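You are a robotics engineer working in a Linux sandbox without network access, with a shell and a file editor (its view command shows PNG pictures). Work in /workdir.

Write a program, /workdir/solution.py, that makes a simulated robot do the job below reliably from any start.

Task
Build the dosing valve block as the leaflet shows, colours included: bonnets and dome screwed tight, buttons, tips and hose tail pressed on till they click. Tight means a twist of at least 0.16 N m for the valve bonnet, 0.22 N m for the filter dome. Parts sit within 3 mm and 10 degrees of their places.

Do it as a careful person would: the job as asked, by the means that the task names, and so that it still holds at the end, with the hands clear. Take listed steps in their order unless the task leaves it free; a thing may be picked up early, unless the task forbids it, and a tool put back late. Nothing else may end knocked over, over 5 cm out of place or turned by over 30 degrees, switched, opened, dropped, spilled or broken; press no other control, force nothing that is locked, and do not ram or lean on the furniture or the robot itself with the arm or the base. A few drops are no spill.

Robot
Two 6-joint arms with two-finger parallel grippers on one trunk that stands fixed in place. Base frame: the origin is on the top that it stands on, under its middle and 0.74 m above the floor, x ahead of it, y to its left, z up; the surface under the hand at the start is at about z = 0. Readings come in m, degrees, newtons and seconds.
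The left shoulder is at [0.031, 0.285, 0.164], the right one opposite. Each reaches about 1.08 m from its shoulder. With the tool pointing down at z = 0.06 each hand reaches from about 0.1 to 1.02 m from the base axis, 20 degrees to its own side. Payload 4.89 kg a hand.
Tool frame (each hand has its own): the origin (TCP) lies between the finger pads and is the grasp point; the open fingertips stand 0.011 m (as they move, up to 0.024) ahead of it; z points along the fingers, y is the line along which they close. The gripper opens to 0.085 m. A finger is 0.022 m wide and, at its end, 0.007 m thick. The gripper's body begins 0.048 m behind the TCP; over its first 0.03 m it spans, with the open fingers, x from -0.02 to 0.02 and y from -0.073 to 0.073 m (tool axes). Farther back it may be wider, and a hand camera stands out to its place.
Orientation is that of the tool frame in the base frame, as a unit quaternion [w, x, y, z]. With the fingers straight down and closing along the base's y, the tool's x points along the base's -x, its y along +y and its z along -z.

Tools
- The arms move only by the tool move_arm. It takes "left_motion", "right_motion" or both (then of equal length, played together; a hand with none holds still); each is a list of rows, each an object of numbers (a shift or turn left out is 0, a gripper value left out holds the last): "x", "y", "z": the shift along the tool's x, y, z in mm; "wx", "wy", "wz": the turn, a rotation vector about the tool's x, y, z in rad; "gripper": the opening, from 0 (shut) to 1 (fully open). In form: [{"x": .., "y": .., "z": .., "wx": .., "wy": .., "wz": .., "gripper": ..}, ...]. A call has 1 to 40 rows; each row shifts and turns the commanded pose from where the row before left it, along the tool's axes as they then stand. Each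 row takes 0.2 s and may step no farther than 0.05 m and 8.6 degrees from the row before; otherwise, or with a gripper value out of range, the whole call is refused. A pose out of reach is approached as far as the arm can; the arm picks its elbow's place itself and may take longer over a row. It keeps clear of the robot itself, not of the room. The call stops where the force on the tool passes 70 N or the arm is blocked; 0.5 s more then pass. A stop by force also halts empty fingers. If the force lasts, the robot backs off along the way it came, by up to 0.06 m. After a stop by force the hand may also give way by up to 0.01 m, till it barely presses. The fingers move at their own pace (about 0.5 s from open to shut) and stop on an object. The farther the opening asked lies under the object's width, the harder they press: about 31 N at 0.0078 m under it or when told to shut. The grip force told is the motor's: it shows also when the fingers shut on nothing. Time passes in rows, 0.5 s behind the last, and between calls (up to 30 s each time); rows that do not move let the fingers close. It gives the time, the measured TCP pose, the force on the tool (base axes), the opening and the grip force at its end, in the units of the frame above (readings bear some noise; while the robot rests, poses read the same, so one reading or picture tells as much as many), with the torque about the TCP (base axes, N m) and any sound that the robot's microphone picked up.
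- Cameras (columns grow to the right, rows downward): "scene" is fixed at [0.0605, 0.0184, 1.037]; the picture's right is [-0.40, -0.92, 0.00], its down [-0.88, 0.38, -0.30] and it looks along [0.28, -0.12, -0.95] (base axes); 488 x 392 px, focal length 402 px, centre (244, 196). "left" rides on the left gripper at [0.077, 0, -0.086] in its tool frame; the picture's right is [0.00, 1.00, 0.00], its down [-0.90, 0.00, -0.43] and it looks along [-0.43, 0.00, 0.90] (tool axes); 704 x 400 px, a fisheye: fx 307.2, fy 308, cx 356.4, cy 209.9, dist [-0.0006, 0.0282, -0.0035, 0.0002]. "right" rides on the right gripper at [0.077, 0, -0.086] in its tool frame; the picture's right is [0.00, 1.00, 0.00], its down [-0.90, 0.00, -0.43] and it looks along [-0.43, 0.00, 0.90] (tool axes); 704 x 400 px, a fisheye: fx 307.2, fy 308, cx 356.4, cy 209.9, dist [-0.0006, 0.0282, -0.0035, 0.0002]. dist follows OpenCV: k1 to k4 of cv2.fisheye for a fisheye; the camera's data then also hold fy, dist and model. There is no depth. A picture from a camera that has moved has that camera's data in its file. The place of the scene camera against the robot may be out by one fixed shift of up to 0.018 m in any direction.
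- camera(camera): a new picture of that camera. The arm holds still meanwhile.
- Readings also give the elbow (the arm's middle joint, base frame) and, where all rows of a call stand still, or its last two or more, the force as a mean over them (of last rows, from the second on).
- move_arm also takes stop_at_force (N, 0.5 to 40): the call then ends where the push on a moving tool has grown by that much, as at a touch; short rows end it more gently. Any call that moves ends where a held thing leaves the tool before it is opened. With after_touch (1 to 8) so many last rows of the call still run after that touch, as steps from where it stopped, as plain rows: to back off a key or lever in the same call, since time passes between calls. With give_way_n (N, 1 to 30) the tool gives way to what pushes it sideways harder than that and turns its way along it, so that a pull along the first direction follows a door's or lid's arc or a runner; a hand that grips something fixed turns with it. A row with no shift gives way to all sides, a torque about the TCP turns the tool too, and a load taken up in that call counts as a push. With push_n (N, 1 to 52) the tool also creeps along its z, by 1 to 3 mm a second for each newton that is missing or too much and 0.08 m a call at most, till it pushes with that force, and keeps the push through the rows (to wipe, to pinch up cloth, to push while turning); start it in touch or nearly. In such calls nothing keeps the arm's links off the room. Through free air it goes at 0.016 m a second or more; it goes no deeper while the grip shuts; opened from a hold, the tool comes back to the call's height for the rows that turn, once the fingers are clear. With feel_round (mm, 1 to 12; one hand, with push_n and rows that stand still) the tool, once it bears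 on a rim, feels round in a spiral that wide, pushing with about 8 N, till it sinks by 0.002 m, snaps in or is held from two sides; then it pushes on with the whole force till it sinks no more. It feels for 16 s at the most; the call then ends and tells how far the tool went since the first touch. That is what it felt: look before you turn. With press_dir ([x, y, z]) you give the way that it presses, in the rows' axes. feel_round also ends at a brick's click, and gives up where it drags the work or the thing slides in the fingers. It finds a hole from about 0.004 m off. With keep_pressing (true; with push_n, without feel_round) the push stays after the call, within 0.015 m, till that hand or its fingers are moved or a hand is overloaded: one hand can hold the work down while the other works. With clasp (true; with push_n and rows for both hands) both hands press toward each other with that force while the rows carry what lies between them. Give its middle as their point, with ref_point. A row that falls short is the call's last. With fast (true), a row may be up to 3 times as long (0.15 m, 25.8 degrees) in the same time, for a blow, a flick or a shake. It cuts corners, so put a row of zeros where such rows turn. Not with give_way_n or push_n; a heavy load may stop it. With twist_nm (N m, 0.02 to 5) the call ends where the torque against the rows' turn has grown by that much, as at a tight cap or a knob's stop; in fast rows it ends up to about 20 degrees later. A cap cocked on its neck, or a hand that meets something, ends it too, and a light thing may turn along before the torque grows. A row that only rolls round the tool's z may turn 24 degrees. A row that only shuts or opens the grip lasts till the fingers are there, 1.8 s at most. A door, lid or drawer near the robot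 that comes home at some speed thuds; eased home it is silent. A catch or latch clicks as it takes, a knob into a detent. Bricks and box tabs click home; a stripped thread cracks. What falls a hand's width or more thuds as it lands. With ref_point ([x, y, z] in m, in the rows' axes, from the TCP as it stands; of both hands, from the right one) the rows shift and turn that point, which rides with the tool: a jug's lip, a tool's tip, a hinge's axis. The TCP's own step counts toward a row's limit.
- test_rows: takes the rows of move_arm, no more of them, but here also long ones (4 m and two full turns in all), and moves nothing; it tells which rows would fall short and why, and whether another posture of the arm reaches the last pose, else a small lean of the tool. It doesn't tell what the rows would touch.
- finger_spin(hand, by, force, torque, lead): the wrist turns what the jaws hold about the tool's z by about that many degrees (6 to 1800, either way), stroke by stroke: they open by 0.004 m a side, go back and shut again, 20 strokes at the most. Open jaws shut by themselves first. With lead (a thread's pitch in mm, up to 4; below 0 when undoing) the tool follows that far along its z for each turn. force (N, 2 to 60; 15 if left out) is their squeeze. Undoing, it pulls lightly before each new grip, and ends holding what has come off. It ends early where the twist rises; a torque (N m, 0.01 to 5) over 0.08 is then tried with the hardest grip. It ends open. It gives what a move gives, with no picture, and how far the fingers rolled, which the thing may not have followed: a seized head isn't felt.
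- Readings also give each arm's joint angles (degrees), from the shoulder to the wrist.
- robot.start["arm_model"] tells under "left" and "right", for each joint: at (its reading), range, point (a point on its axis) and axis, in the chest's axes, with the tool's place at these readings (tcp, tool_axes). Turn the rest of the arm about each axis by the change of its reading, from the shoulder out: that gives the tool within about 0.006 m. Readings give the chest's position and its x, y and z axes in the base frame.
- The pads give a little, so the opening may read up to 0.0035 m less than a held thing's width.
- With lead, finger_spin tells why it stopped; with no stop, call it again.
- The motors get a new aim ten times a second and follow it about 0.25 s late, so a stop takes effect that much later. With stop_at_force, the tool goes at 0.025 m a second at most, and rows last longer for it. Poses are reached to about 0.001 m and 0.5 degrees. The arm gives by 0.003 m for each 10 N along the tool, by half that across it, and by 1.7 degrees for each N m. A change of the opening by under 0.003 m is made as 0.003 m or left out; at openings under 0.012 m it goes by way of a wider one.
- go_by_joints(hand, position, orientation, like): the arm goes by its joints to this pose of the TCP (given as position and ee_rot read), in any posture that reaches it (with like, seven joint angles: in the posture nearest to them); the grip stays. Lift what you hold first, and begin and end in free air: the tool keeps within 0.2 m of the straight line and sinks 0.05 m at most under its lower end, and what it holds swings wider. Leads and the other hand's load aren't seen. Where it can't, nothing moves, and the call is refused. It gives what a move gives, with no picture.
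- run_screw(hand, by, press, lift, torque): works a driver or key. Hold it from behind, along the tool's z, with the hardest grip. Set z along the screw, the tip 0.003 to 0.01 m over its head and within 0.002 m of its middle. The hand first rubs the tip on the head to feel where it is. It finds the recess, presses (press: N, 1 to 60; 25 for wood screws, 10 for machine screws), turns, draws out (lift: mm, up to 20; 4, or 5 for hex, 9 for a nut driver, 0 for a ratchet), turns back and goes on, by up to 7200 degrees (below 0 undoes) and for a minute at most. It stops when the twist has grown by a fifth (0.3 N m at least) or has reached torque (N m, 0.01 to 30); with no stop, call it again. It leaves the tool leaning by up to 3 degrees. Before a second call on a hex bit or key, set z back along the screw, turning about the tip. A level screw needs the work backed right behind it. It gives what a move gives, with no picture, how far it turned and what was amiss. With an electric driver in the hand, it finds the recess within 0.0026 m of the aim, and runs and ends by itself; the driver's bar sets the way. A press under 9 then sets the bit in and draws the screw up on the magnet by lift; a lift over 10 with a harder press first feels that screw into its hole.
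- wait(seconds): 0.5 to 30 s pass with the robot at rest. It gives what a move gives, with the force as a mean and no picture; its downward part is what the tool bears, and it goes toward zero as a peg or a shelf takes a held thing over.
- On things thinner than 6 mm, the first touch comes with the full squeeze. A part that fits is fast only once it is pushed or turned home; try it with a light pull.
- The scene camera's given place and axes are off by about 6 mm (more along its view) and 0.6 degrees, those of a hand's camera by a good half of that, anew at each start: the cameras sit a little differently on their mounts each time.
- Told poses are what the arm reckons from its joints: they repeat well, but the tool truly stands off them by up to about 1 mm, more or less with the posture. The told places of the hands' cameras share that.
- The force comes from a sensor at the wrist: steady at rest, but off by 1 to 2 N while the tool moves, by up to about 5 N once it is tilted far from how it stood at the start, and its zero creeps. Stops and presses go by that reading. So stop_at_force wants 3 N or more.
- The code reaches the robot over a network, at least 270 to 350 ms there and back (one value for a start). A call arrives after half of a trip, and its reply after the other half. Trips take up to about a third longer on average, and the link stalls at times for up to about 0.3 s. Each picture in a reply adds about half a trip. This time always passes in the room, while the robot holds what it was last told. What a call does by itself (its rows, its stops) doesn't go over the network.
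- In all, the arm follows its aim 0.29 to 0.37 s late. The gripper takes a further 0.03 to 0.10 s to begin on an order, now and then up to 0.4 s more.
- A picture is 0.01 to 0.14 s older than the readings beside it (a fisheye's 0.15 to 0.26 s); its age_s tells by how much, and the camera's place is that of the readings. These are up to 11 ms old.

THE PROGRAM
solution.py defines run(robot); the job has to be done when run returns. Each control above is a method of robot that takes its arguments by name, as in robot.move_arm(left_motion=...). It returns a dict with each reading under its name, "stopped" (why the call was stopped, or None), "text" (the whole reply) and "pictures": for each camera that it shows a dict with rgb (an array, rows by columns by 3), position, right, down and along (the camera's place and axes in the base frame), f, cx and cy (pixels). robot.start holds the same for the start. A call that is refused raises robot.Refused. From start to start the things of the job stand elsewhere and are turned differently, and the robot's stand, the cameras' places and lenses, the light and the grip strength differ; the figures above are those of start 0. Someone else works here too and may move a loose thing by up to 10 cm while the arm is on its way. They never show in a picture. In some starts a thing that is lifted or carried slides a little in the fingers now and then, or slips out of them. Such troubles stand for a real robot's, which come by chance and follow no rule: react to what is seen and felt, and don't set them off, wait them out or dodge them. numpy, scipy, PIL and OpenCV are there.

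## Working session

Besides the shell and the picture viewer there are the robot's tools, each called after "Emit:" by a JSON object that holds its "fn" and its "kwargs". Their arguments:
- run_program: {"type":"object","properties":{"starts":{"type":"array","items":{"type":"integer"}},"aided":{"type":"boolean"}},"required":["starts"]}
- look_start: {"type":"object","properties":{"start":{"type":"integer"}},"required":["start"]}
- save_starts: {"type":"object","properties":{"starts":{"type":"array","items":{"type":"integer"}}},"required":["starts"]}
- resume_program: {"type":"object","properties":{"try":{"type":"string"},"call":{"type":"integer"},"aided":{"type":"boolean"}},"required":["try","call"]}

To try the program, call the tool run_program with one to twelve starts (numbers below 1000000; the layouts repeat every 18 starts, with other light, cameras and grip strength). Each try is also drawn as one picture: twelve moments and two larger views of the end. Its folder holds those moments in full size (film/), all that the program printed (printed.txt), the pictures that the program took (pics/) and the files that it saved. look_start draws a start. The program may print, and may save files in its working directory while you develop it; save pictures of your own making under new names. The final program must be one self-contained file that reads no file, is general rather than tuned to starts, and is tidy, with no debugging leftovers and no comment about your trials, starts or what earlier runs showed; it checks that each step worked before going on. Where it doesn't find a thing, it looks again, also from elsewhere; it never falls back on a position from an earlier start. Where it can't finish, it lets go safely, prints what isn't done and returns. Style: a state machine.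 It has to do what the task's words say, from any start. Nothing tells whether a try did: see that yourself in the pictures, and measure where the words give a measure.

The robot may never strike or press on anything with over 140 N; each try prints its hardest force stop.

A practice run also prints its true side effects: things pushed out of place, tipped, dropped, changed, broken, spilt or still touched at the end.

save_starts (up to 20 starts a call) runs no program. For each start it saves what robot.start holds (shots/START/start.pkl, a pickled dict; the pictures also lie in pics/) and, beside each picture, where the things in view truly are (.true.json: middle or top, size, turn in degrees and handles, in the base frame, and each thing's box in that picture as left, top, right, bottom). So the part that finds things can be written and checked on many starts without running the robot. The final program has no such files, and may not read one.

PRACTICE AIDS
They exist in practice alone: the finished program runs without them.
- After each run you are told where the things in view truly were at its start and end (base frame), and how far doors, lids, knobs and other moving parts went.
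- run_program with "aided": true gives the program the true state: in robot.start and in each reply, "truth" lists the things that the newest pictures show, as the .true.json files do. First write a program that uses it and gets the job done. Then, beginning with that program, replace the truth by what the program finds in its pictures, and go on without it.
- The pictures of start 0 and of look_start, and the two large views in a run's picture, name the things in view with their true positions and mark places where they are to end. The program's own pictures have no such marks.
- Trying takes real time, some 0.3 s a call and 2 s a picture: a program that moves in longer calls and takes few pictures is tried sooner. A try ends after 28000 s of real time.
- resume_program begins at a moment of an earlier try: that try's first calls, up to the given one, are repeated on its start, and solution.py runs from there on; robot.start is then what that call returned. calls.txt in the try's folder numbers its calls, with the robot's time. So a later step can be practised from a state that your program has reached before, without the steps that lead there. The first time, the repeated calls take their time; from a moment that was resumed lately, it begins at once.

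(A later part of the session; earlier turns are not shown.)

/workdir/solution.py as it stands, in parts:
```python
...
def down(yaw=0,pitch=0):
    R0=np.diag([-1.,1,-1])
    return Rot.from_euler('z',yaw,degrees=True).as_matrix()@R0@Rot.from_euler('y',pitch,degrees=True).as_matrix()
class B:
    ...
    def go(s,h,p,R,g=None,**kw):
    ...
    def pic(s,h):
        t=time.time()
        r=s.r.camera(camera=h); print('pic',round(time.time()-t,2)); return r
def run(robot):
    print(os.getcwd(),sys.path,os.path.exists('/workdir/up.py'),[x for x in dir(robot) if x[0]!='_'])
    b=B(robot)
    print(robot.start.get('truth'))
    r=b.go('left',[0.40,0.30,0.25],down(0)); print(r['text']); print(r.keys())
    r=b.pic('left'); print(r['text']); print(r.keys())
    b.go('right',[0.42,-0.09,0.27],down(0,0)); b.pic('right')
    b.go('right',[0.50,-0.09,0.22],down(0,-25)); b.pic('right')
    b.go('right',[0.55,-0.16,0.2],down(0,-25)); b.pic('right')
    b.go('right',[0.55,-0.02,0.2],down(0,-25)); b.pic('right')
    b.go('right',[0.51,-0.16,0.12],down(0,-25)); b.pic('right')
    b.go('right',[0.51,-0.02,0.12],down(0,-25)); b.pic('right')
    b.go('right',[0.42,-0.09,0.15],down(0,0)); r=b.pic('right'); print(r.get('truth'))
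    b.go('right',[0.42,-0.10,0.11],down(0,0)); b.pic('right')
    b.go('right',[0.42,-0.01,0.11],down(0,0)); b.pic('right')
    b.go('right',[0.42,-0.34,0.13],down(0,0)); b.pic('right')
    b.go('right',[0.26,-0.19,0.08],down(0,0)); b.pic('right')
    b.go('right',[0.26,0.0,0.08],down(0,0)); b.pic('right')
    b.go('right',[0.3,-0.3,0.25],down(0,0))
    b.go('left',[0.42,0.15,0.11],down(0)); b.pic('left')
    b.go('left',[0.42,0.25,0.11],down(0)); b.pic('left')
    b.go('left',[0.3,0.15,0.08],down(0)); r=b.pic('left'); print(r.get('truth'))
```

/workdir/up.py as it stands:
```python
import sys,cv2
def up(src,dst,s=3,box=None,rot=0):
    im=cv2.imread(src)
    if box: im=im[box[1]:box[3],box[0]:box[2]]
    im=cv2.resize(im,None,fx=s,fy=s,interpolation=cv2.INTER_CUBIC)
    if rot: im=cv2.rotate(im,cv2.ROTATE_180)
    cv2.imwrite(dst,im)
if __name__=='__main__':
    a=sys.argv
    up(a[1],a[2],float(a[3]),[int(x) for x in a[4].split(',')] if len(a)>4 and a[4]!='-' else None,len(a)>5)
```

View /workdir/v/a.png

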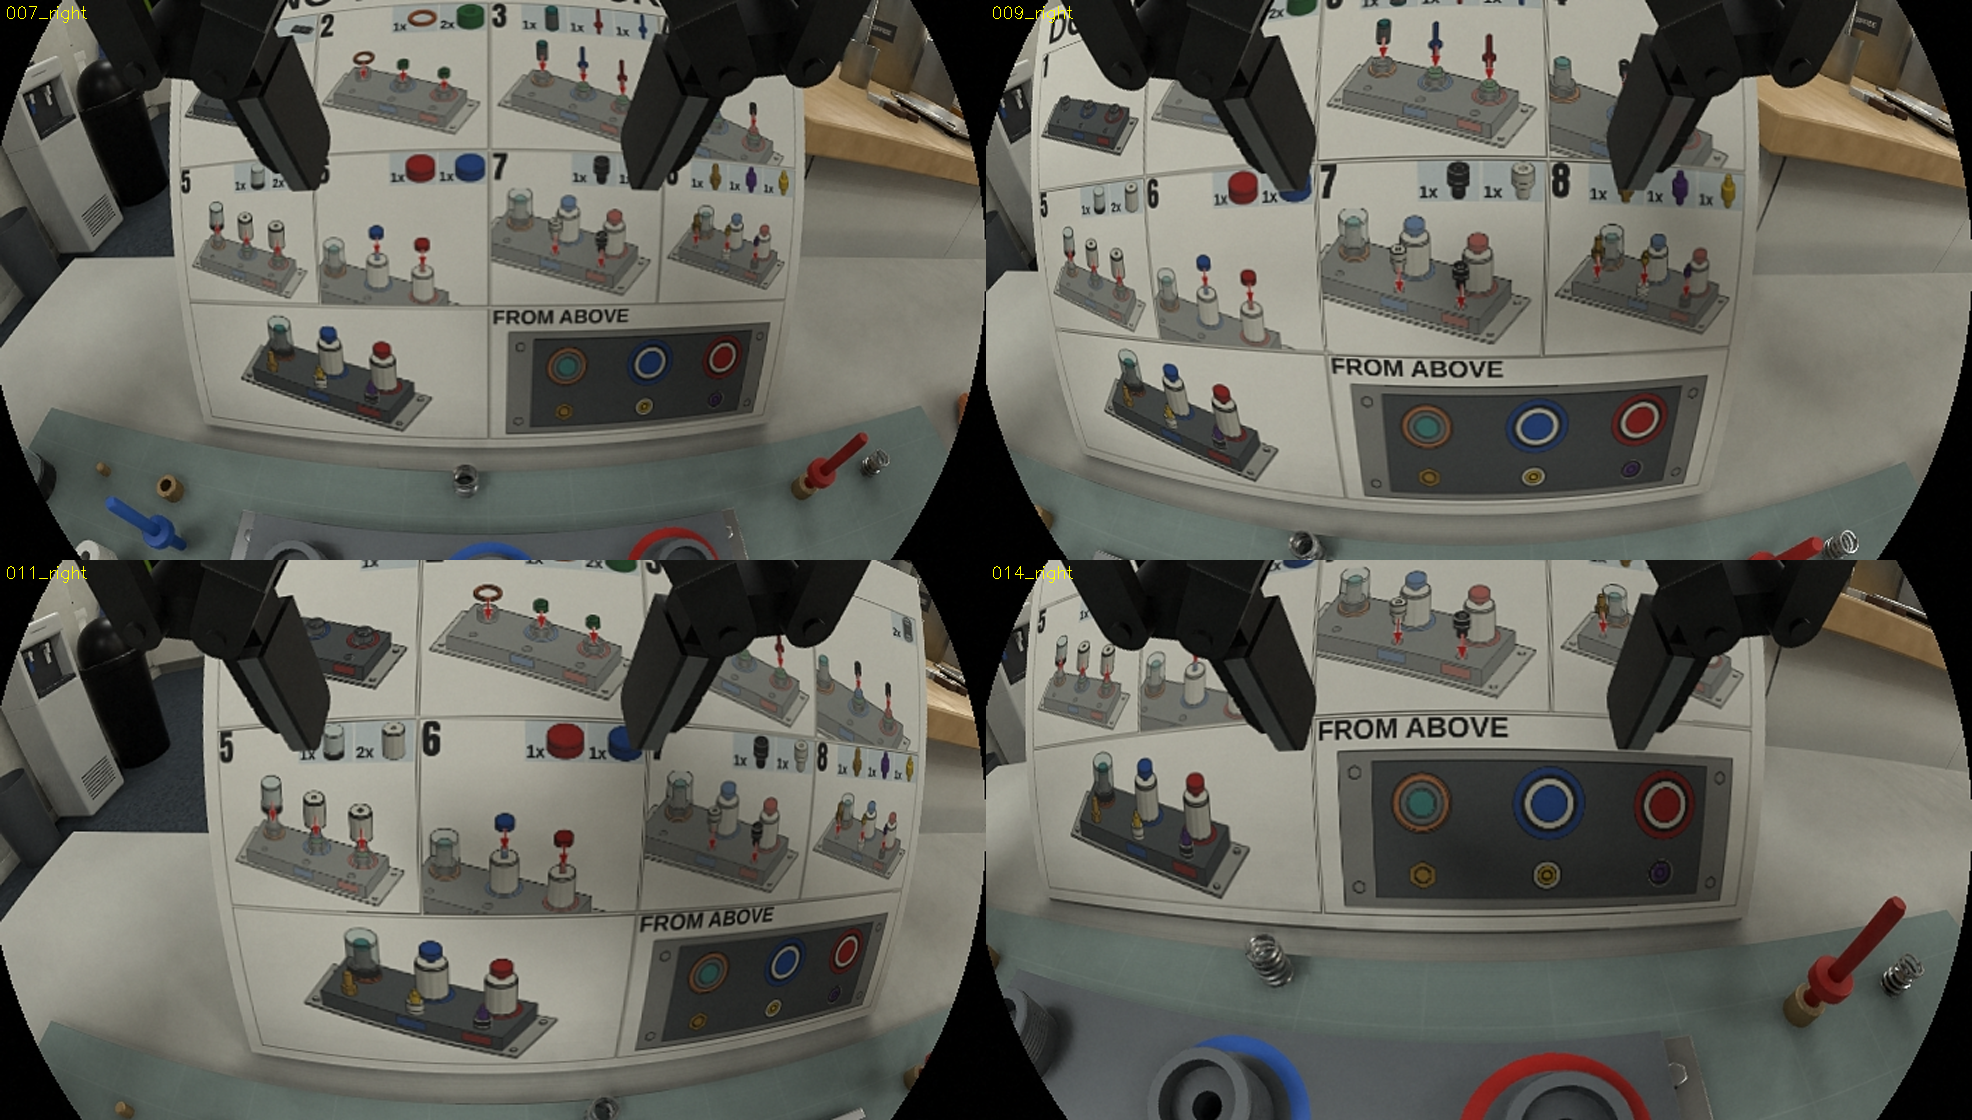

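View /workdir/v/b.png

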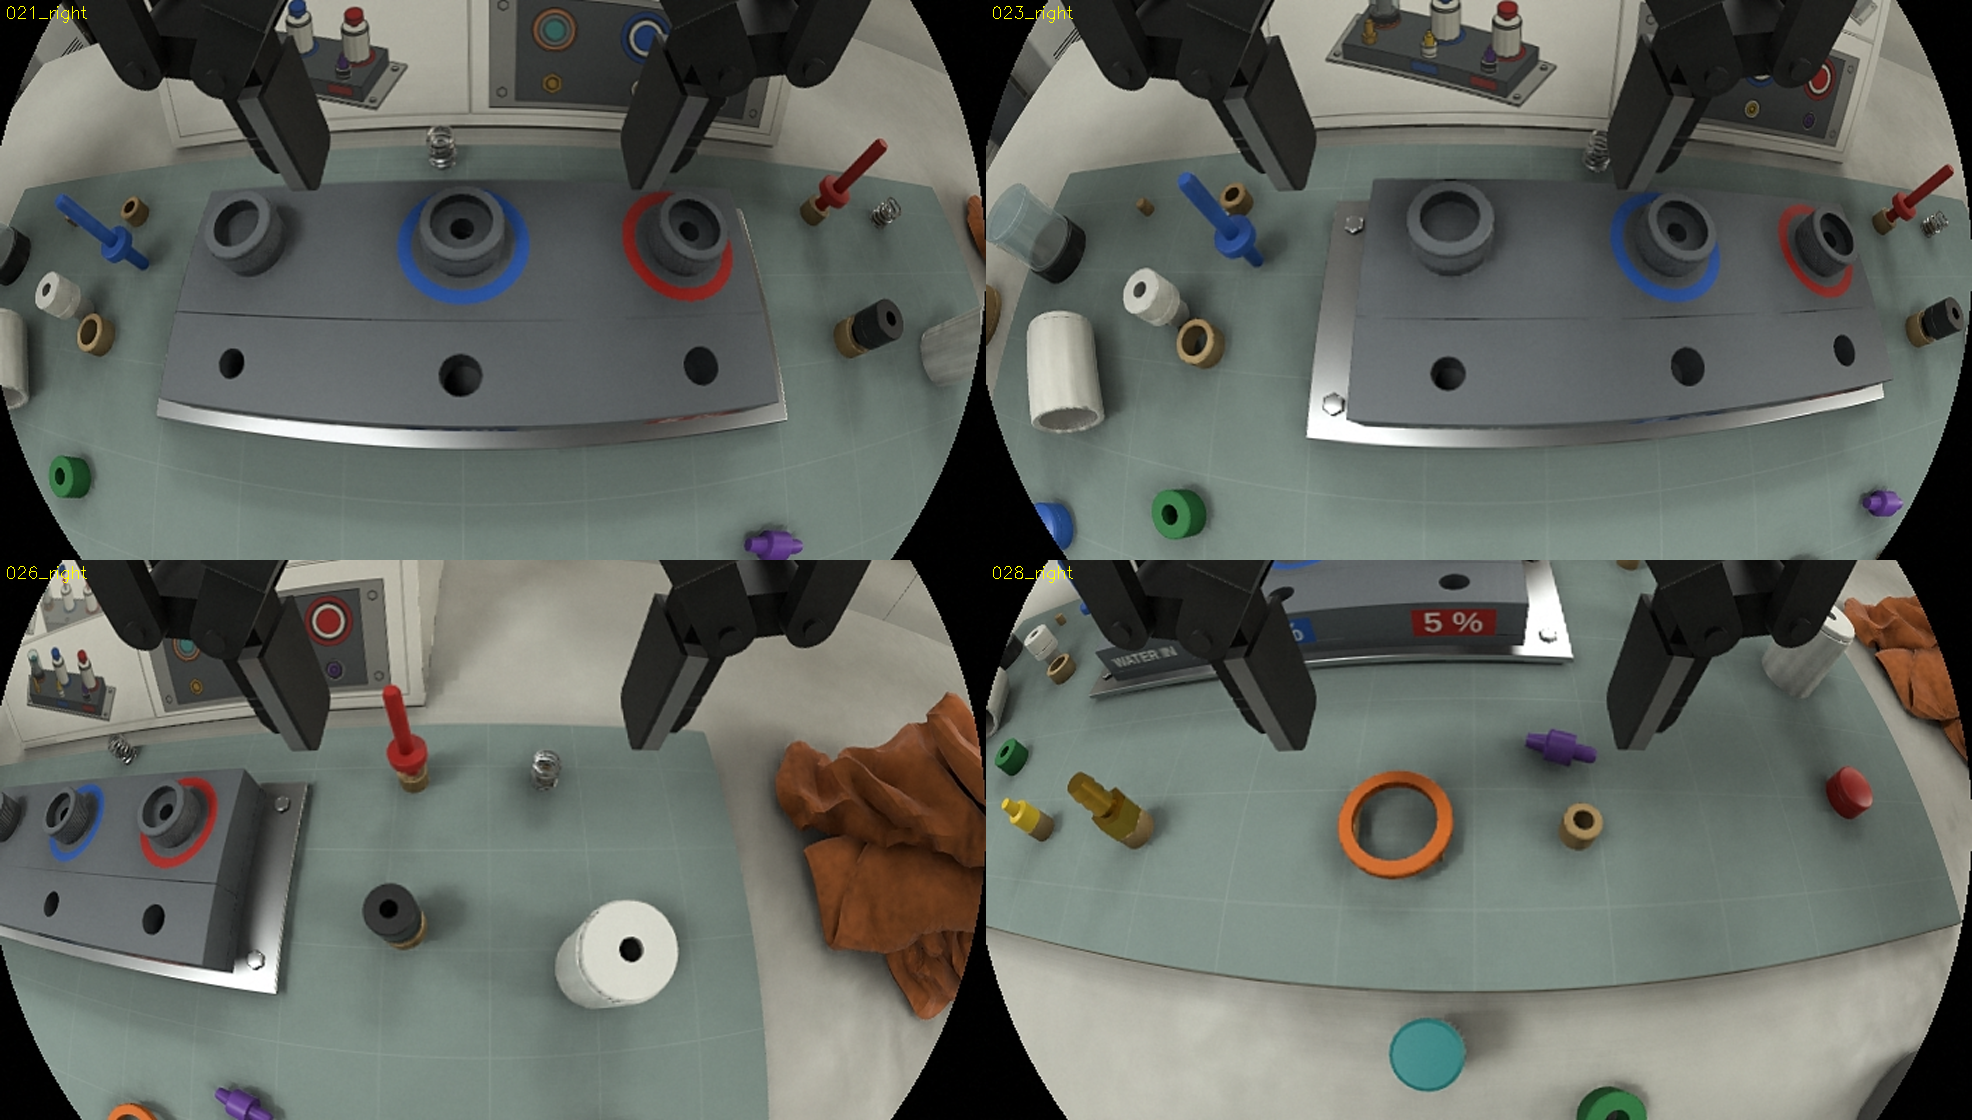

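View /workdir/v/c.png

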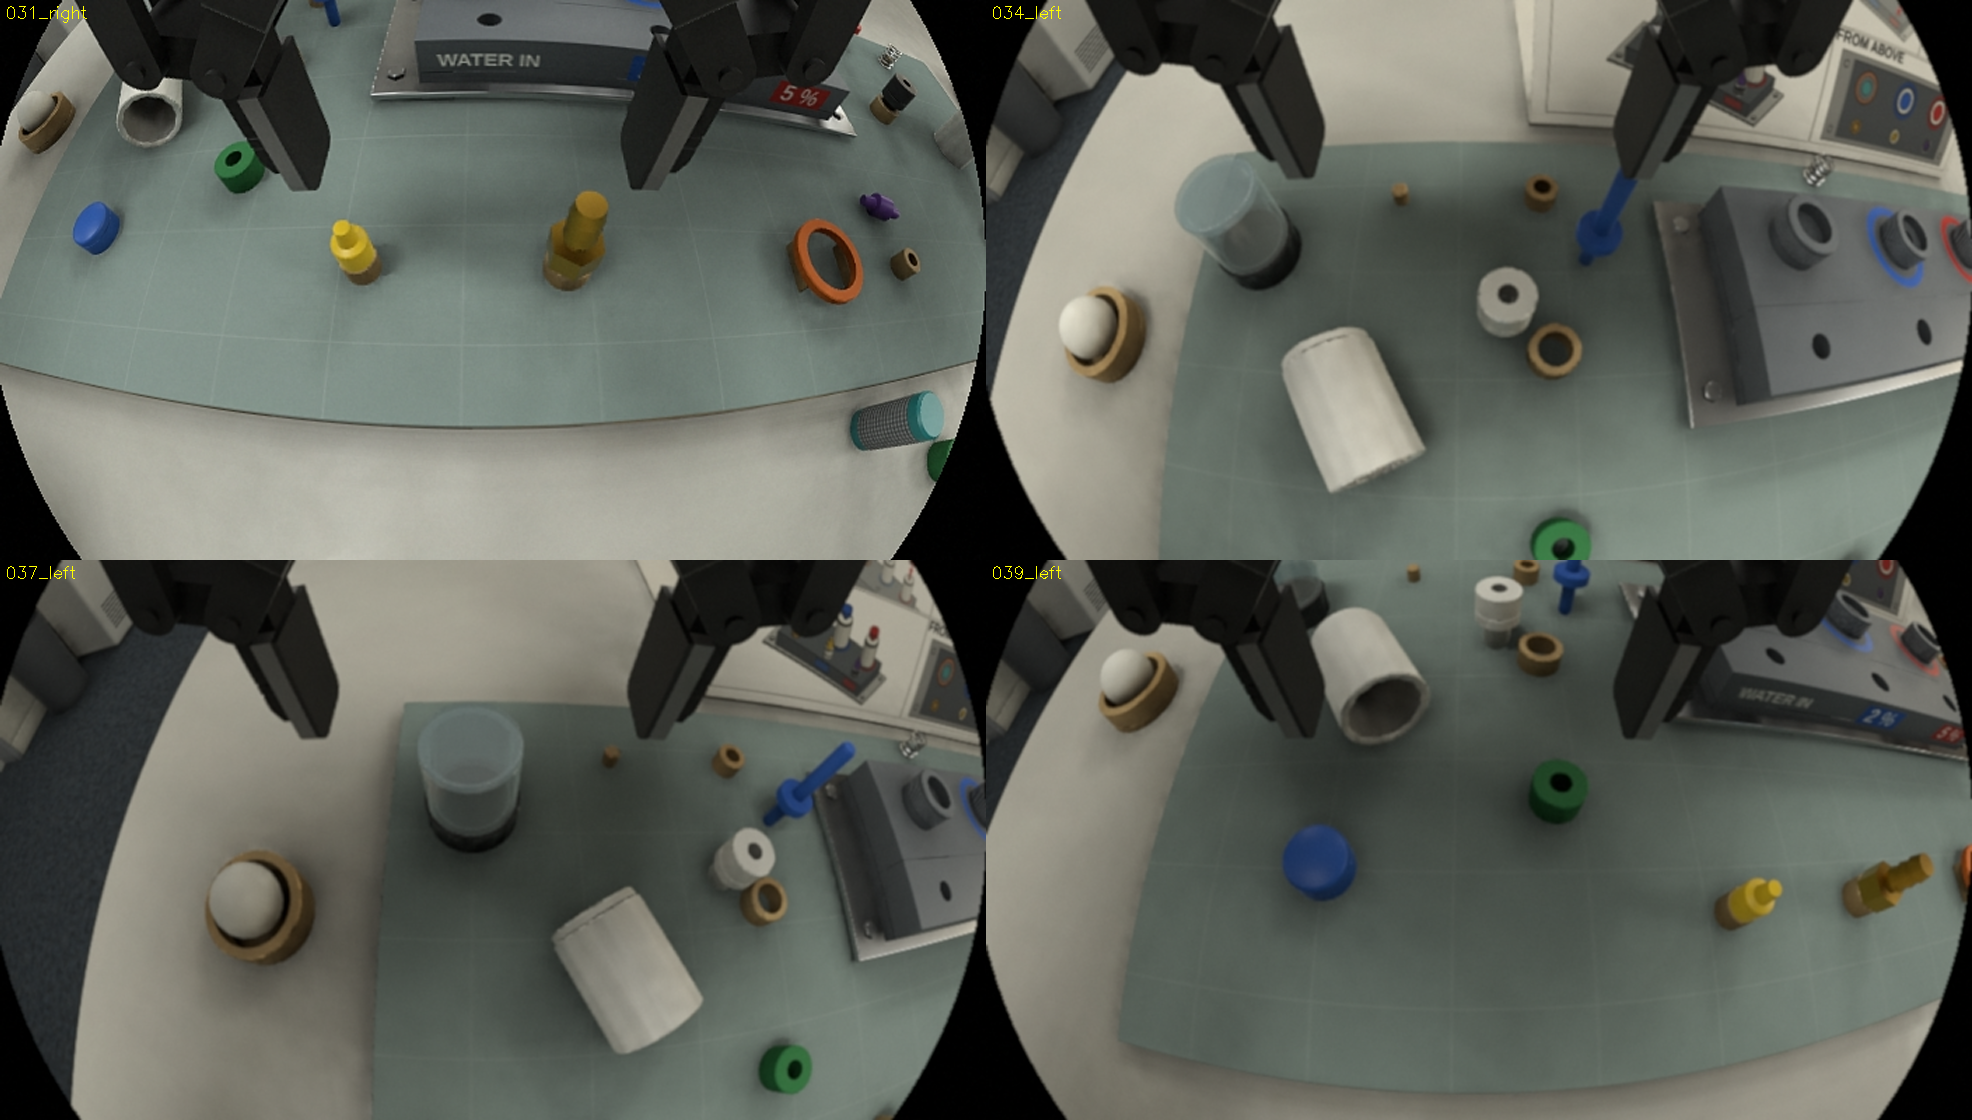

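```bash
cd /workdir; python3 - <<'E'
s=open('solution.py').read()
s=s[:s.index('def run(robot)')]
s=s.replace("r=s.r.camera(camera=h); print('pic',round(time.time()-t,2)); return r","r=s.r.camera(camera=h); s.n=getattr(s,'n',0)+1; pickle.dump((h,r['pictures'][h],{k:v for k,v in s.last.items() if k not in('pictures','truth')}),open(f'p{s.n:03d}.pkl','wb')); return r")
s+='''
def run(robot):
    b=B(robot); print('T0',time.time())
    b.go('left',[0.35,0.40,0.30],down(0))
    def v(h,p,yaw,pitch=0,g=None):
        b.go(h,p,down(yaw,pitch),g)
        b.last=robot.wait(seconds=0.5); print(b.last[h+'_position'],b.last[h+'_ee_rot'])
        b.pic(h)
    h='right'
    v(h,[0.42,-0.10,0.2],0)
    v(h,[0.42,-0.10,0.11],0)
    v(h,[0.40,-0.07,0.11],60)
    v(h,[0.40,-0.07,0.12],120)
    v(h,[0.40,-0.12,0.11],-60,g=0.6)
    v(h,[0.40,-0.12,0.12],-120,g=0.3)
    v(h,[0.36,-0.10,0.11],0,g=0.0)
    v(h,[0.42,-0.18,0.09],0,g=1)
    v(h,[0.42,0.0,0.09],0)
    v(h,[0.43,-0.34,0.12],0)
    v(h,[0.43,-0.34,0.12],-70)
    v(h,[0.33,-0.35,0.10],-20)
    v(h,[0.26,-0.2,0.08],0)
    v(h,[0.23,-0.2,0.08],90)
    v(h,[0.26,0.0,0.08],0)
    v(h,[0.22,0.0,0.09],60)
    b.go('right',[0.35,-0.4,0.3],down(0))
    h='left'
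    v(h,[0.42,0.15,0.12],0)
    v(h,[0.42,0.15,0.12],-70)
    v(h,[0.42,0.22,0.12],70)
    v(h,[0.3,0.16,0.09],0)
    v(h,[0.42,-0.10,0.11],0)
    v(h,[0.40,-0.07,0.11],60)
    v(h,[0.40,-0.12,0.11],-90,g=0.3)
    print('T1',time.time())
'''
open('solution.py','w').write(s)
E
```

```text
(no output)
```

Emit:
{"fn": "run_program", "kwargs": {"starts": [0,9,11]}}

```text
start 0: the program ran to its end; ended at 103 s after 71 calls; force stops 0; side effects: none; picture: runs/003_start0/film.png
truly, at the start (base frame, m): valve seat middle [0.305, 0.115, 0.016], turned -90.0 degrees; blue valve stem middle [0.431, 0.095, 0.045], turned -94.0 degrees; valve spring middle [0.494, -0.081, 0.019], turned 122.0 degrees; white nozzle middle [0.4, 0.136, 0.027], turned 38.0 degrees; valve seat middle [0.146, -0.242, 0.007], turned 100.0 degrees; red valve stem middle [0.465, -0.305, 0.045], turned -90.0 degrees; valve spring middle [0.465, -0.375, 0.019], turned -90.0 degrees; black nozzle middle [0.385, -0.305, 0.027], turned -90.0 degrees; inlet filter middle [0.175, -0.181, 0.021], turned -30.0 degrees; bowl gasket middle [0.255, -0.165, 0.019], turned -90.0 degrees; valve bonnet middle [0.358, 0.195, 0.029], turned 26.0 degrees; blue valve button middle [0.275, 0.205, 0.017], turned -90.0 degrees; yellow metering tip middle [0.255, 0.045, 0.026], turned -90.0 degrees; valve bonnet middle [0.365, -0.395, 0.035], turned -90.0 degrees; red valve button middle [0.275, -0.395, 0.017], turned -90.0 degrees; purple metering tip middle [0.291, -0.231, 0.016], turned 75.0 degrees
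truly, at the end (base frame, m): valve seat middle [0.305, 0.115, 0.016], turned -90.0 degrees; blue valve stem middle [0.431, 0.095, 0.045], turned -94.0 degrees; valve spring middle [0.494, -0.081, 0.019], turned 122.0 degrees; white nozzle middle [0.4, 0.136, 0.027], turned 38.0 degrees; valve seat middle [0.146, -0.242, 0.007], turned 100.0 degrees; red valve stem middle [0.465, -0.305, 0.045], turned -90.0 degrees; valve spring middle [0.465, -0.375, 0.019], turned -90.0 degrees; black nozzle middle [0.385, -0.305, 0.027], turned -90.0 degrees; inlet filter middle [0.175, -0.181, 0.021], turned -30.0 degrees; bowl gasket middle [0.255, -0.165, 0.019], turned -90.0 degrees; valve bonnet middle [0.358, 0.195, 0.029], turned 26.0 degrees; blue valve button middle [0.275, 0.205, 0.017], turned -90.0 degrees; yellow metering tip middle [0.255, 0.045, 0.026], turned -90.0 degrees; valve bonnet middle [0.365, -0.395, 0.035], turned -90.0 degrees; red valve button middle [0.275, -0.395, 0.017], turned -90.0 degrees; purple metering tip middle [0.291, -0.231, 0.016], turned 75.0 degrees
ne [] t 38.3 real 1.98 [28.4, 4.9, 0.0, 121.0, 126.0, 90.8, -175.4]
[0.3969, -0.0887, 0.1153] [0.007, 0.979, 0.206, 0.002]
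right n 11 err [-33.  251.5  -4.7] [-0.72 -1.03 86.1 ] None [] t 41.3 real 1.17 [28.6, 5.1, 0.0, 120.7, 125.5, 91.1, -175.2]
[0.397, -0.0886, 0.1153] [0.01, 0.978, 0.206, 0.0]
right n 18 err [ 66.1 261.4  15.4] [ -0.26  -1.45 136.21] None [] t 44.3 real 1.34 [28.7, 5.1, 0.0, 120.7, 125.5, 91.1, -175.1]
[0.3962, -0.0887, 0.1154] [0.01, 0.978, 0.206, 0.0]
right n 20 err [134.9 112.1  35.5] [ -0.48  -2.07 155.61] None [] t 47.3 real 1.19 [29.0, 5.0, 0.0, 121.0, 125.9, 91.5, -175.3]
[0.395, -0.0879, 0.1154] [0.013, 0.978, 0.21, 0.003]
right n 15 err [-0.2 -0.7 -0.1] [ 0.08 -0.08 -0.  ] None [] t 53.0 real 3.02 [23.3, -24.5, 0.0, 150.3, 126.0, 89.9, -66.7]
[0.23, -0.2006, 0.0799] [-0.001, 0.708, -0.706, 0.0]
right n 12 err [-0.1  0.  -0.2] [0.   0.23 0.34] None [] t 58.2 real 2.94 [47.7, 7.5, 0.0, 124.7, 132.1, 89.9, 48.0]
[0.26, 0.0, 0.0797] [-0.002, 0.002, 1.0, 0.001]
right n 8 err [0.1 0.1 0.4] [-0.04 -0.16 -0.  ] None [] t 62.8 real 2.36 [51.8, 4.2, 0.0, 126.4, 130.8, 90.0, -8.2]
[0.2202, 0.0001, 0.0904] [0.001, -0.499, 0.867, 0.0]
right n 11 err [1.5 1.  1.6] [ 0.    0.   -0.34] None [] t 67.8 real 3.2 [-23.1, -33.0, 0.0, 119.6, 86.6, 90.0, -23.4]
left n 8 err [-0.8 -0.1 -0.4] [-0.34  0.11  0.  ] None [] t 70.3 real 2.4 [19.7, 1.4, 0.0, 124.0, 125.2, 90.2, 19.7]
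[0.4194, 0.1503, 0.1199] [0.0, 0.0, 1.0, 0.0]
left n 9 err [ 0.  -0.2 -0.5] [0.16 0.03 0.05] None [] t 74.9 real 2.64 [19.5, 1.4, 0.0, 124.0, 125.4, 89.9, -50.5]
[0.42, 0.1498, 0.1196] [0.0, 0.572, 0.82, 0.0]
left n 18 err [ 0.6 -0.3 -0.1] [ 0.22  0.29 -0.05] None [] t 81.3 real 3.76 [9.9, -4.2, 0.0, 129.5, 125.5, 89.8, 79.9]
[0.4206, 0.2197, 0.1198] [-0.001, -0.572, 0.82, -0.003]
left n 9 err [ 0.   0.1 -0.1] [-0.46  0.    0.11] None [] t 85.9 real 2.48 [25.4, -9.8, 0.0, 139.5, 129.5, 90.5, 25.3]
[0.3003, 0.1602, 0.0899] [-0.001, -0.001, 1.0, 0.004]
left n 7 err [-1.3 -0.7  0.9] [-0.11  0.23  0.  ] None [] t 90.1 real 2.38 [43.2, 25.0, 0.0, 95.0, 119.7, 89.9, 43.2]
[0.4188, -0.1003, 0.1111] [-0.001, -0.001, 1.0, -0.001]
left n 8 err [0.3 0.1 0.5] [ 0.21 -0.14  0.16] None [] t 94.5 real 3.28 [42.3, 20.6, 0.0, 101.7, 122.5, 90.2, 102.1]
[0.4005, -0.07, 0.1101] [0.002, -0.499, 0.867, -0.001]
left n 19 err [-0.4 -0.3  0.4] [0.   0.   0.16] None [] t 101.2 real 4.24 [45.7, 25.6, 0.0, 94.2, 119.8, 90.0, -44.5]
[0.3996, -0.1202, 0.1104] [0.0, 0.708, 0.706, 0.0]
T1 1798278634.9556317

start 9: the program ran to its end; ended at 117 s after 71 calls; force stops 0; side effects: none; picture: runs/003_start9/film.png
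truly, at the start (base frame, m): valve seat middle [0.305, 0.115, 0.016], turned -90.0 degrees; blue valve stem middle [0.497, -0.194, 0.045], turned -14.0 degrees; valve spring middle [0.422, 0.093, 0.019], turned 51.0 degrees; white nozzle middle [0.547, 0.18, 0.011], turned -72.0 degrees; valve seat middle [0.213, -0.098, 0.016], turned -53.0 degrees; red valve stem middle [0.465, -0.305, 0.045], turned -90.0 degrees; valve spring middle [0.465, -0.375, 0.019], turned -90.0 degrees; black nozzle middle [0.385, -0.305, 0.027], turned -90.0 degrees; inlet filter middle [0.243, -0.3, 0.03], turned -85.0 degrees; bowl gasket middle [0.255, -0.165, 0.019], turned -90.0 degrees; valve bonnet middle [0.406, 0.156, 0.029], turned -69.0 degrees; blue valve button middle [0.275, 0.205, 0.017], turned -90.0 degrees; yellow metering tip middle [0.255, 0.045, 0.026], turned -90.0 degrees; valve bonnet middle [0.365, -0.395, 0.035], turned -90.0 degrees; red valve button middle [0.275, -0.395, 0.017], turned -90.0 degrees; purple metering tip middle [0.161, -0.209, 0.007], turned -137.0 degrees
truly, at the end (base frame, m): valve seat middle [0.305, 0.115, 0.016], turned -90.0 degrees; blue valve stem middle [0.497, -0.194, 0.045], turned -14.0 degrees; valve spring middle [0.422, 0.093, 0.019], turned 51.0 degrees; valve seat middle [0.213, -0.098, 0.016], turned -53.0 degrees; red valve stem middle [0.465, -0.305, 0.045], turned -90.0 degrees; valve spring middle [0.465, -0.375, 0.019], turned -90.0 degrees; black nozzle middle [0.385, -0.305, 0.027], turned -90.0 degrees; inlet filter middle [0.243, -0.3, 0.03], turned -85.0 degrees; bowl gasket middle [0.255, -0.165, 0.019], turned -90.0 degrees; valve bonnet middle [0.406, 0.156, 0.029], turned -69.0 degrees; blue valve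 button middle [0.275, 0.205, 0.017], turned -90.0 degrees; yellow metering tip middle [0.255, 0.045, 0.026], turned -90.0 degrees; valve bonnet middle [0.365, -0.395, 0.035], turned -90.0 degrees; red valve button middle [0.275, -0.395, 0.017], turned -90.0 degrees; purple metering tip middle [0.161, -0.209, 0.007], turned -137.0 degrees; filter dome middle [0.435, 0.255, 0.037], turned -90.0 degrees
.2 real 2.46 [-8.5, -9.5, 0.0, 133.4, 123.6, 90.1, -8.6]
[0.4296, -0.3403, 0.1216] [-0.004, -0.001, 1.0, -0.003]
right n 9 err [ 0.3 -0.1 -0.1] [0.13 0.19 0.05] None [] t 52.0 real 2.51 [-8.7, -9.3, 0.0, 133.7, 124.2, 89.9, 61.4]
[0.4303, -0.3401, 0.1199] [-0.002, 0.574, 0.819, 0.0]
right n 7 err [ 0.1  0.9 -1.2] [ 0.03 -0.47  0.28] None [] t 56.4 real 2.59 [-14.0, -26.9, 0.0, 148.1, 121.7, 90.0, 6.3]
[0.3302, -0.3491, 0.0988] [0.003, 0.177, 0.984, -0.001]
right n 4 err [-1.3 -1.1  1.1] [-0.11  0.    0.  ] None [] t 60.2 real 1.93 [20.8, -20.2, 0.0, 148.0, 127.8, 89.9, 20.7]
[0.2589, -0.2006, 0.0811] [0.002, -0.003, 1.0, 0.002]
right n 12 err [-0.2  0.  -0.4] [-0.32 -0.16  0.16] None [] t 65.8 real 3.18 [23.1, -24.2, 0.0, 150.0, 125.6, 89.7, -66.7]
[0.23, -0.1999, 0.0796] [-0.001, -0.705, 0.709, 0.004]
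right n 12 err [-0.9  0.4 -0.2] [ 0.23 -0.23 -0.23] None [] t 71.1 real 3.11 [48.0, 7.5, 0.0, 124.7, 132.2, 90.3, 47.8]
[0.2595, 0.0001, 0.0797] [0.002, -0.003, 1.0, -0.001]
right n 8 err [ 0.3 -0.3  0.1] [0.  0.  0.1] None [] t 75.7 real 2.71 [51.7, 4.3, 0.0, 126.4, 130.6, 90.0, -8.1]
[0.2204, -0.0003, 0.0902] [-0.001, -0.498, 0.867, 0.0]
right n 11 err [0.3 0.6 0. ] [-0.11 -0.11 -0.11] None [] t 80.8 real 3.87 [-23.4, -33.3, 0.0, 120.0, 86.7, 89.9, -23.5]
left n 8 err [-0.8  0.4  0.1] [-0.23  0.11  0.  ] None [] t 83.5 real 2.56 [19.6, 1.3, 0.0, 124.0, 125.2, 90.1, 19.6]
[0.4193, 0.1506, 0.1201] [0.0, 0.0, 1.0, 0.0]
left n 9 err [ 0.3  0.3 -0.3] [0.16 0.03 0.05] None [] t 88.3 real 2.69 [19.4, 1.4, 0.0, 124.0, 125.4, 89.9, -50.7]
[0.4203, 0.1503, 0.1197] [-0.001, 0.574, 0.819, -0.001]
left n 18 err [-0.1 -0.5 -0.1] [ 0.16 -0.03 -0.21] None [] t 94.8 real 5.12 [10.1, -4.2, 0.0, 129.5, 125.4, 89.9, 80.3]
[0.4198, 0.2195, 0.1198] [0.001, -0.574, 0.819, -0.001]
left n 9 err [0.2 0.3 0.3] [ 0.   -0.23  0.  ] None [] t 99.6 real 3.26 [25.0, -10.1, 0.0, 139.8, 129.9, 90.1, 25.0]
[0.3004, 0.1604, 0.0904] [0.001, -0.001, 1.0, -0.001]
left n 7 err [-1.  -0.8 -1.5] [-0.11  0.   -0.11] None [] t 104.0 real 2.43 [43.2, 25.1, 0.0, 95.3, 120.3, 90.1, 43.3]
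[0.4193, -0.1005, 0.1089] [0.001, -0.001, 1.0, -0.001]
left n 8 err [ 0.4 -0.6  0. ] [-0.1  -0.06  0.41] None [] t 108.5 real 2.41 [42.3, 20.8, 0.0, 101.4, 122.0, 90.1, 101.9]
[0.4004, -0.0705, 0.1099] [0.0, -0.496, 0.868, 0.002]
left n 19 err [0.  0.2 0.1] [ 0.08 -0.08 -0.32] None [] t 115.3 real 4.31 [45.6, 25.6, 0.0, 94.2, 119.8, 89.9, -44.0]
[0.4002, -0.1197, 0.1101] [0.0, 0.705, 0.71, -0.001]
T1 1798278649.728047

start 11: the program ran to its end; ended at 107 s after 71 calls; force stops 0; side effects: none; picture: runs/003_start11/film.png
truly, at the start (base frame, m): valve seat middle [0.305, 0.115, 0.016], turned -90.0 degrees; blue valve stem middle [0.415, 0.084, 0.045], turned -55.0 degrees; valve spring middle [0.489, 0.135, 0.019], turned 37.0 degrees; white nozzle middle [0.542, 0.199, 0.018], turned -31.0 degrees; valve seat middle [0.276, -0.342, 0.016], turned -36.0 degrees; red valve stem middle [0.465, -0.305, 0.045], turned -90.0 degrees; valve spring middle [0.465, -0.375, 0.019], turned -90.0 degrees; black nozzle middle [0.385, -0.305, 0.027], turned -90.0 degrees; inlet filter middle [0.173, -0.166, 0.01], turned 91.0 degrees; bowl gasket middle [0.255, -0.165, 0.019], turned -90.0 degrees; valve bonnet middle [0.381, 0.147, 0.029], turned 1.0 degrees; blue valve button middle [0.275, 0.205, 0.017], turned -90.0 degrees; yellow metering tip middle [0.255, 0.045, 0.026], turned -90.0 degrees; valve bonnet middle [0.365, -0.395, 0.035], turned -90.0 degrees; red valve button middle [0.275, -0.395, 0.017], turned -90.0 degrees; purple metering tip middle [0.185, -0.22, 0.008], turned 166.0 degrees
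truly, at the end (base frame, m): valve seat middle [0.305, 0.115, 0.016], turned -90.0 degrees; blue valve stem middle [0.415, 0.084, 0.045], turned -55.0 degrees; valve seat middle [0.276, -0.342, 0.016], turned -36.0 degrees; red valve stem middle [0.465, -0.305, 0.045], turned -90.0 degrees; valve spring middle [0.465, -0.375, 0.019], turned -90.0 degrees; black nozzle middle [0.385, -0.305, 0.027], turned -90.0 degrees; inlet filter middle [0.173, -0.166, 0.01], turned 91.0 degrees; bowl gasket middle [0.255, -0.165, 0.019], turned -90.0 degrees; valve bonnet middle [0.381, 0.147, 0.029], turned 1.0 degrees; blue valve button middle [0.275, 0.205, 0.017], turned -90.0 degrees; yellow metering tip middle [0.255, 0.045, 0.026], turned -90.0 degrees; valve bonnet middle [0.365, -0.395, 0.035], turned -90.0 degrees; red valve button middle [0.275, -0.395, 0.017], turned -90.0 degrees; purple metering tip middle [0.185, -0.22, 0.008], turned 166.0 degrees; filter dome middle [0.435, 0.255, 0.037], turned -90.0 degrees; hose tail middle [0.255, -0.035, 0.032], turned -90.0 degrees
.5 real 1.68 [28.2, 5.0, 0.0, 121.0, 125.8, 90.5, -175.4]
[0.3972, -0.0891, 0.1151] [0.005, 0.979, 0.205, 0.0]
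right n 11 err [-33.8 251.4  -4.9] [-0.36 -0.52 86.35] None [] t 42.6 real 1.22 [28.3, 4.9, 0.0, 121.1, 125.9, 90.5, -175.3]
[0.3962, -0.0886, 0.1151] [0.005, 0.979, 0.205, 0.0]
right n 18 err [ 66.1 261.6  15. ] [ -0.54  -1.39 135.76] None [] t 45.7 real 1.31 [28.7, 5.0, 0.0, 120.9, 125.8, 91.2, -175.4]
[0.3961, -0.0885, 0.1151] [0.01, 0.978, 0.21, 0.002]
right n 20 err [134.6 112.   34.9] [ -0.32  -1.59 155.76] None [] t 49.0 real 1.37 [28.9, 4.9, 0.0, 121.1, 125.9, 91.2, -175.3]
[0.3946, -0.088, 0.1149] [0.01, 0.978, 0.21, 0.002]
right n 15 err [-0.4  0.1 -0.2] [0.   0.   0.16] None [] t 55.0 real 3.57 [23.5, -24.2, 0.0, 150.1, 125.9, 90.0, -66.4]
[0.2295, -0.2, 0.0797] [-0.001, -0.707, 0.707, -0.001]
right n 12 err [1.  0.6 1.2] [ 0.34 -0.11  0.11] None [] t 60.4 real 2.96 [47.9, 7.5, 0.0, 124.4, 131.8, 90.2, 48.0]
[0.261, 0.0004, 0.0813] [0.001, 0.0, 1.0, -0.001]
right n 8 err [-0.3 -0.9 -0.4] [-0.03 -0.41  0.25] None [] t 65.2 real 2.57 [51.7, 4.0, 0.0, 126.9, 131.4, 89.9, -8.0]
[0.2198, -0.0008, 0.0897] [0.003, -0.497, 0.868, 0.002]
right n 11 err [3.  1.7 0.1] [-0.11  0.57 -0.23] None [] t 70.3 real 2.85 [-22.8, -32.4, 0.0, 119.5, 86.6, 90.1, -23.0]
left n 8 err [-0.2  0.1  0.3] [-0.23  0.11  0.  ] None [] t 73.0 real 3.36 [19.6, 1.4, 0.0, 123.9, 125.1, 90.2, 19.6]
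[0.4195, 0.1504, 0.12] [0.0, 0.0, 1.0, 0.0]
left n 9 err [ 0.2  0.2 -0.2] [ 0.16  0.03 -0.11] None [] t 77.8 real 3.64 [19.4, 1.4, 0.0, 124.0, 125.3, 89.9, -50.5]
[0.4202, 0.1502, 0.1198] [0.0, 0.572, 0.82, -0.001]
left n 18 err [ 0.7 -0.5  0. ] [ 0.16 -0.03  0.36] None [] t 84.4 real 4.18 [10.1, -4.2, 0.0, 129.4, 125.4, 90.0, 79.8]
[0.4207, 0.2194, 0.12] [0.001, -0.571, 0.821, -0.001]
left n 9 err [-0.1  0.3  1. ] [-0.11  0.11 -0.11] None [] t 89.2 real 2.82 [25.1, -10.1, 0.0, 139.6, 129.3, 90.1, 25.2]
[0.3002, 0.16, 0.0911] [-0.001, -0.002, 1.0, 0.001]
left n 7 err [-0.5 -0.1 -1.2] [-0.23  0.23 -0.23] None [] t 93.5 real 2.69 [43.1, 25.1, 0.0, 95.1, 119.9, 90.1, 43.3]
[0.4198, -0.0998, 0.1092] [-0.001, -0.002, 1.0, 0.001]
left n 8 err [ 0.1 -0.9  0.4] [ 0.1   0.06 -0.  ] None [] t 98.0 real 2.75 [42.3, 20.7, 0.0, 101.7, 122.5, 89.9, 102.3]
[0.4001, -0.0709, 0.1103] [0.0, -0.499, 0.866, -0.001]
left n 19 err [0.  0.9 0.1] [0.08 0.24 0.08] None [] t 104.8 real 4.33 [45.7, 25.7, 0.0, 94.1, 119.5, 90.1, -44.4]
[0.4, -0.1191, 0.11] [-0.002, 0.707, 0.707, 0.001]
T1 1798278641.81247
```

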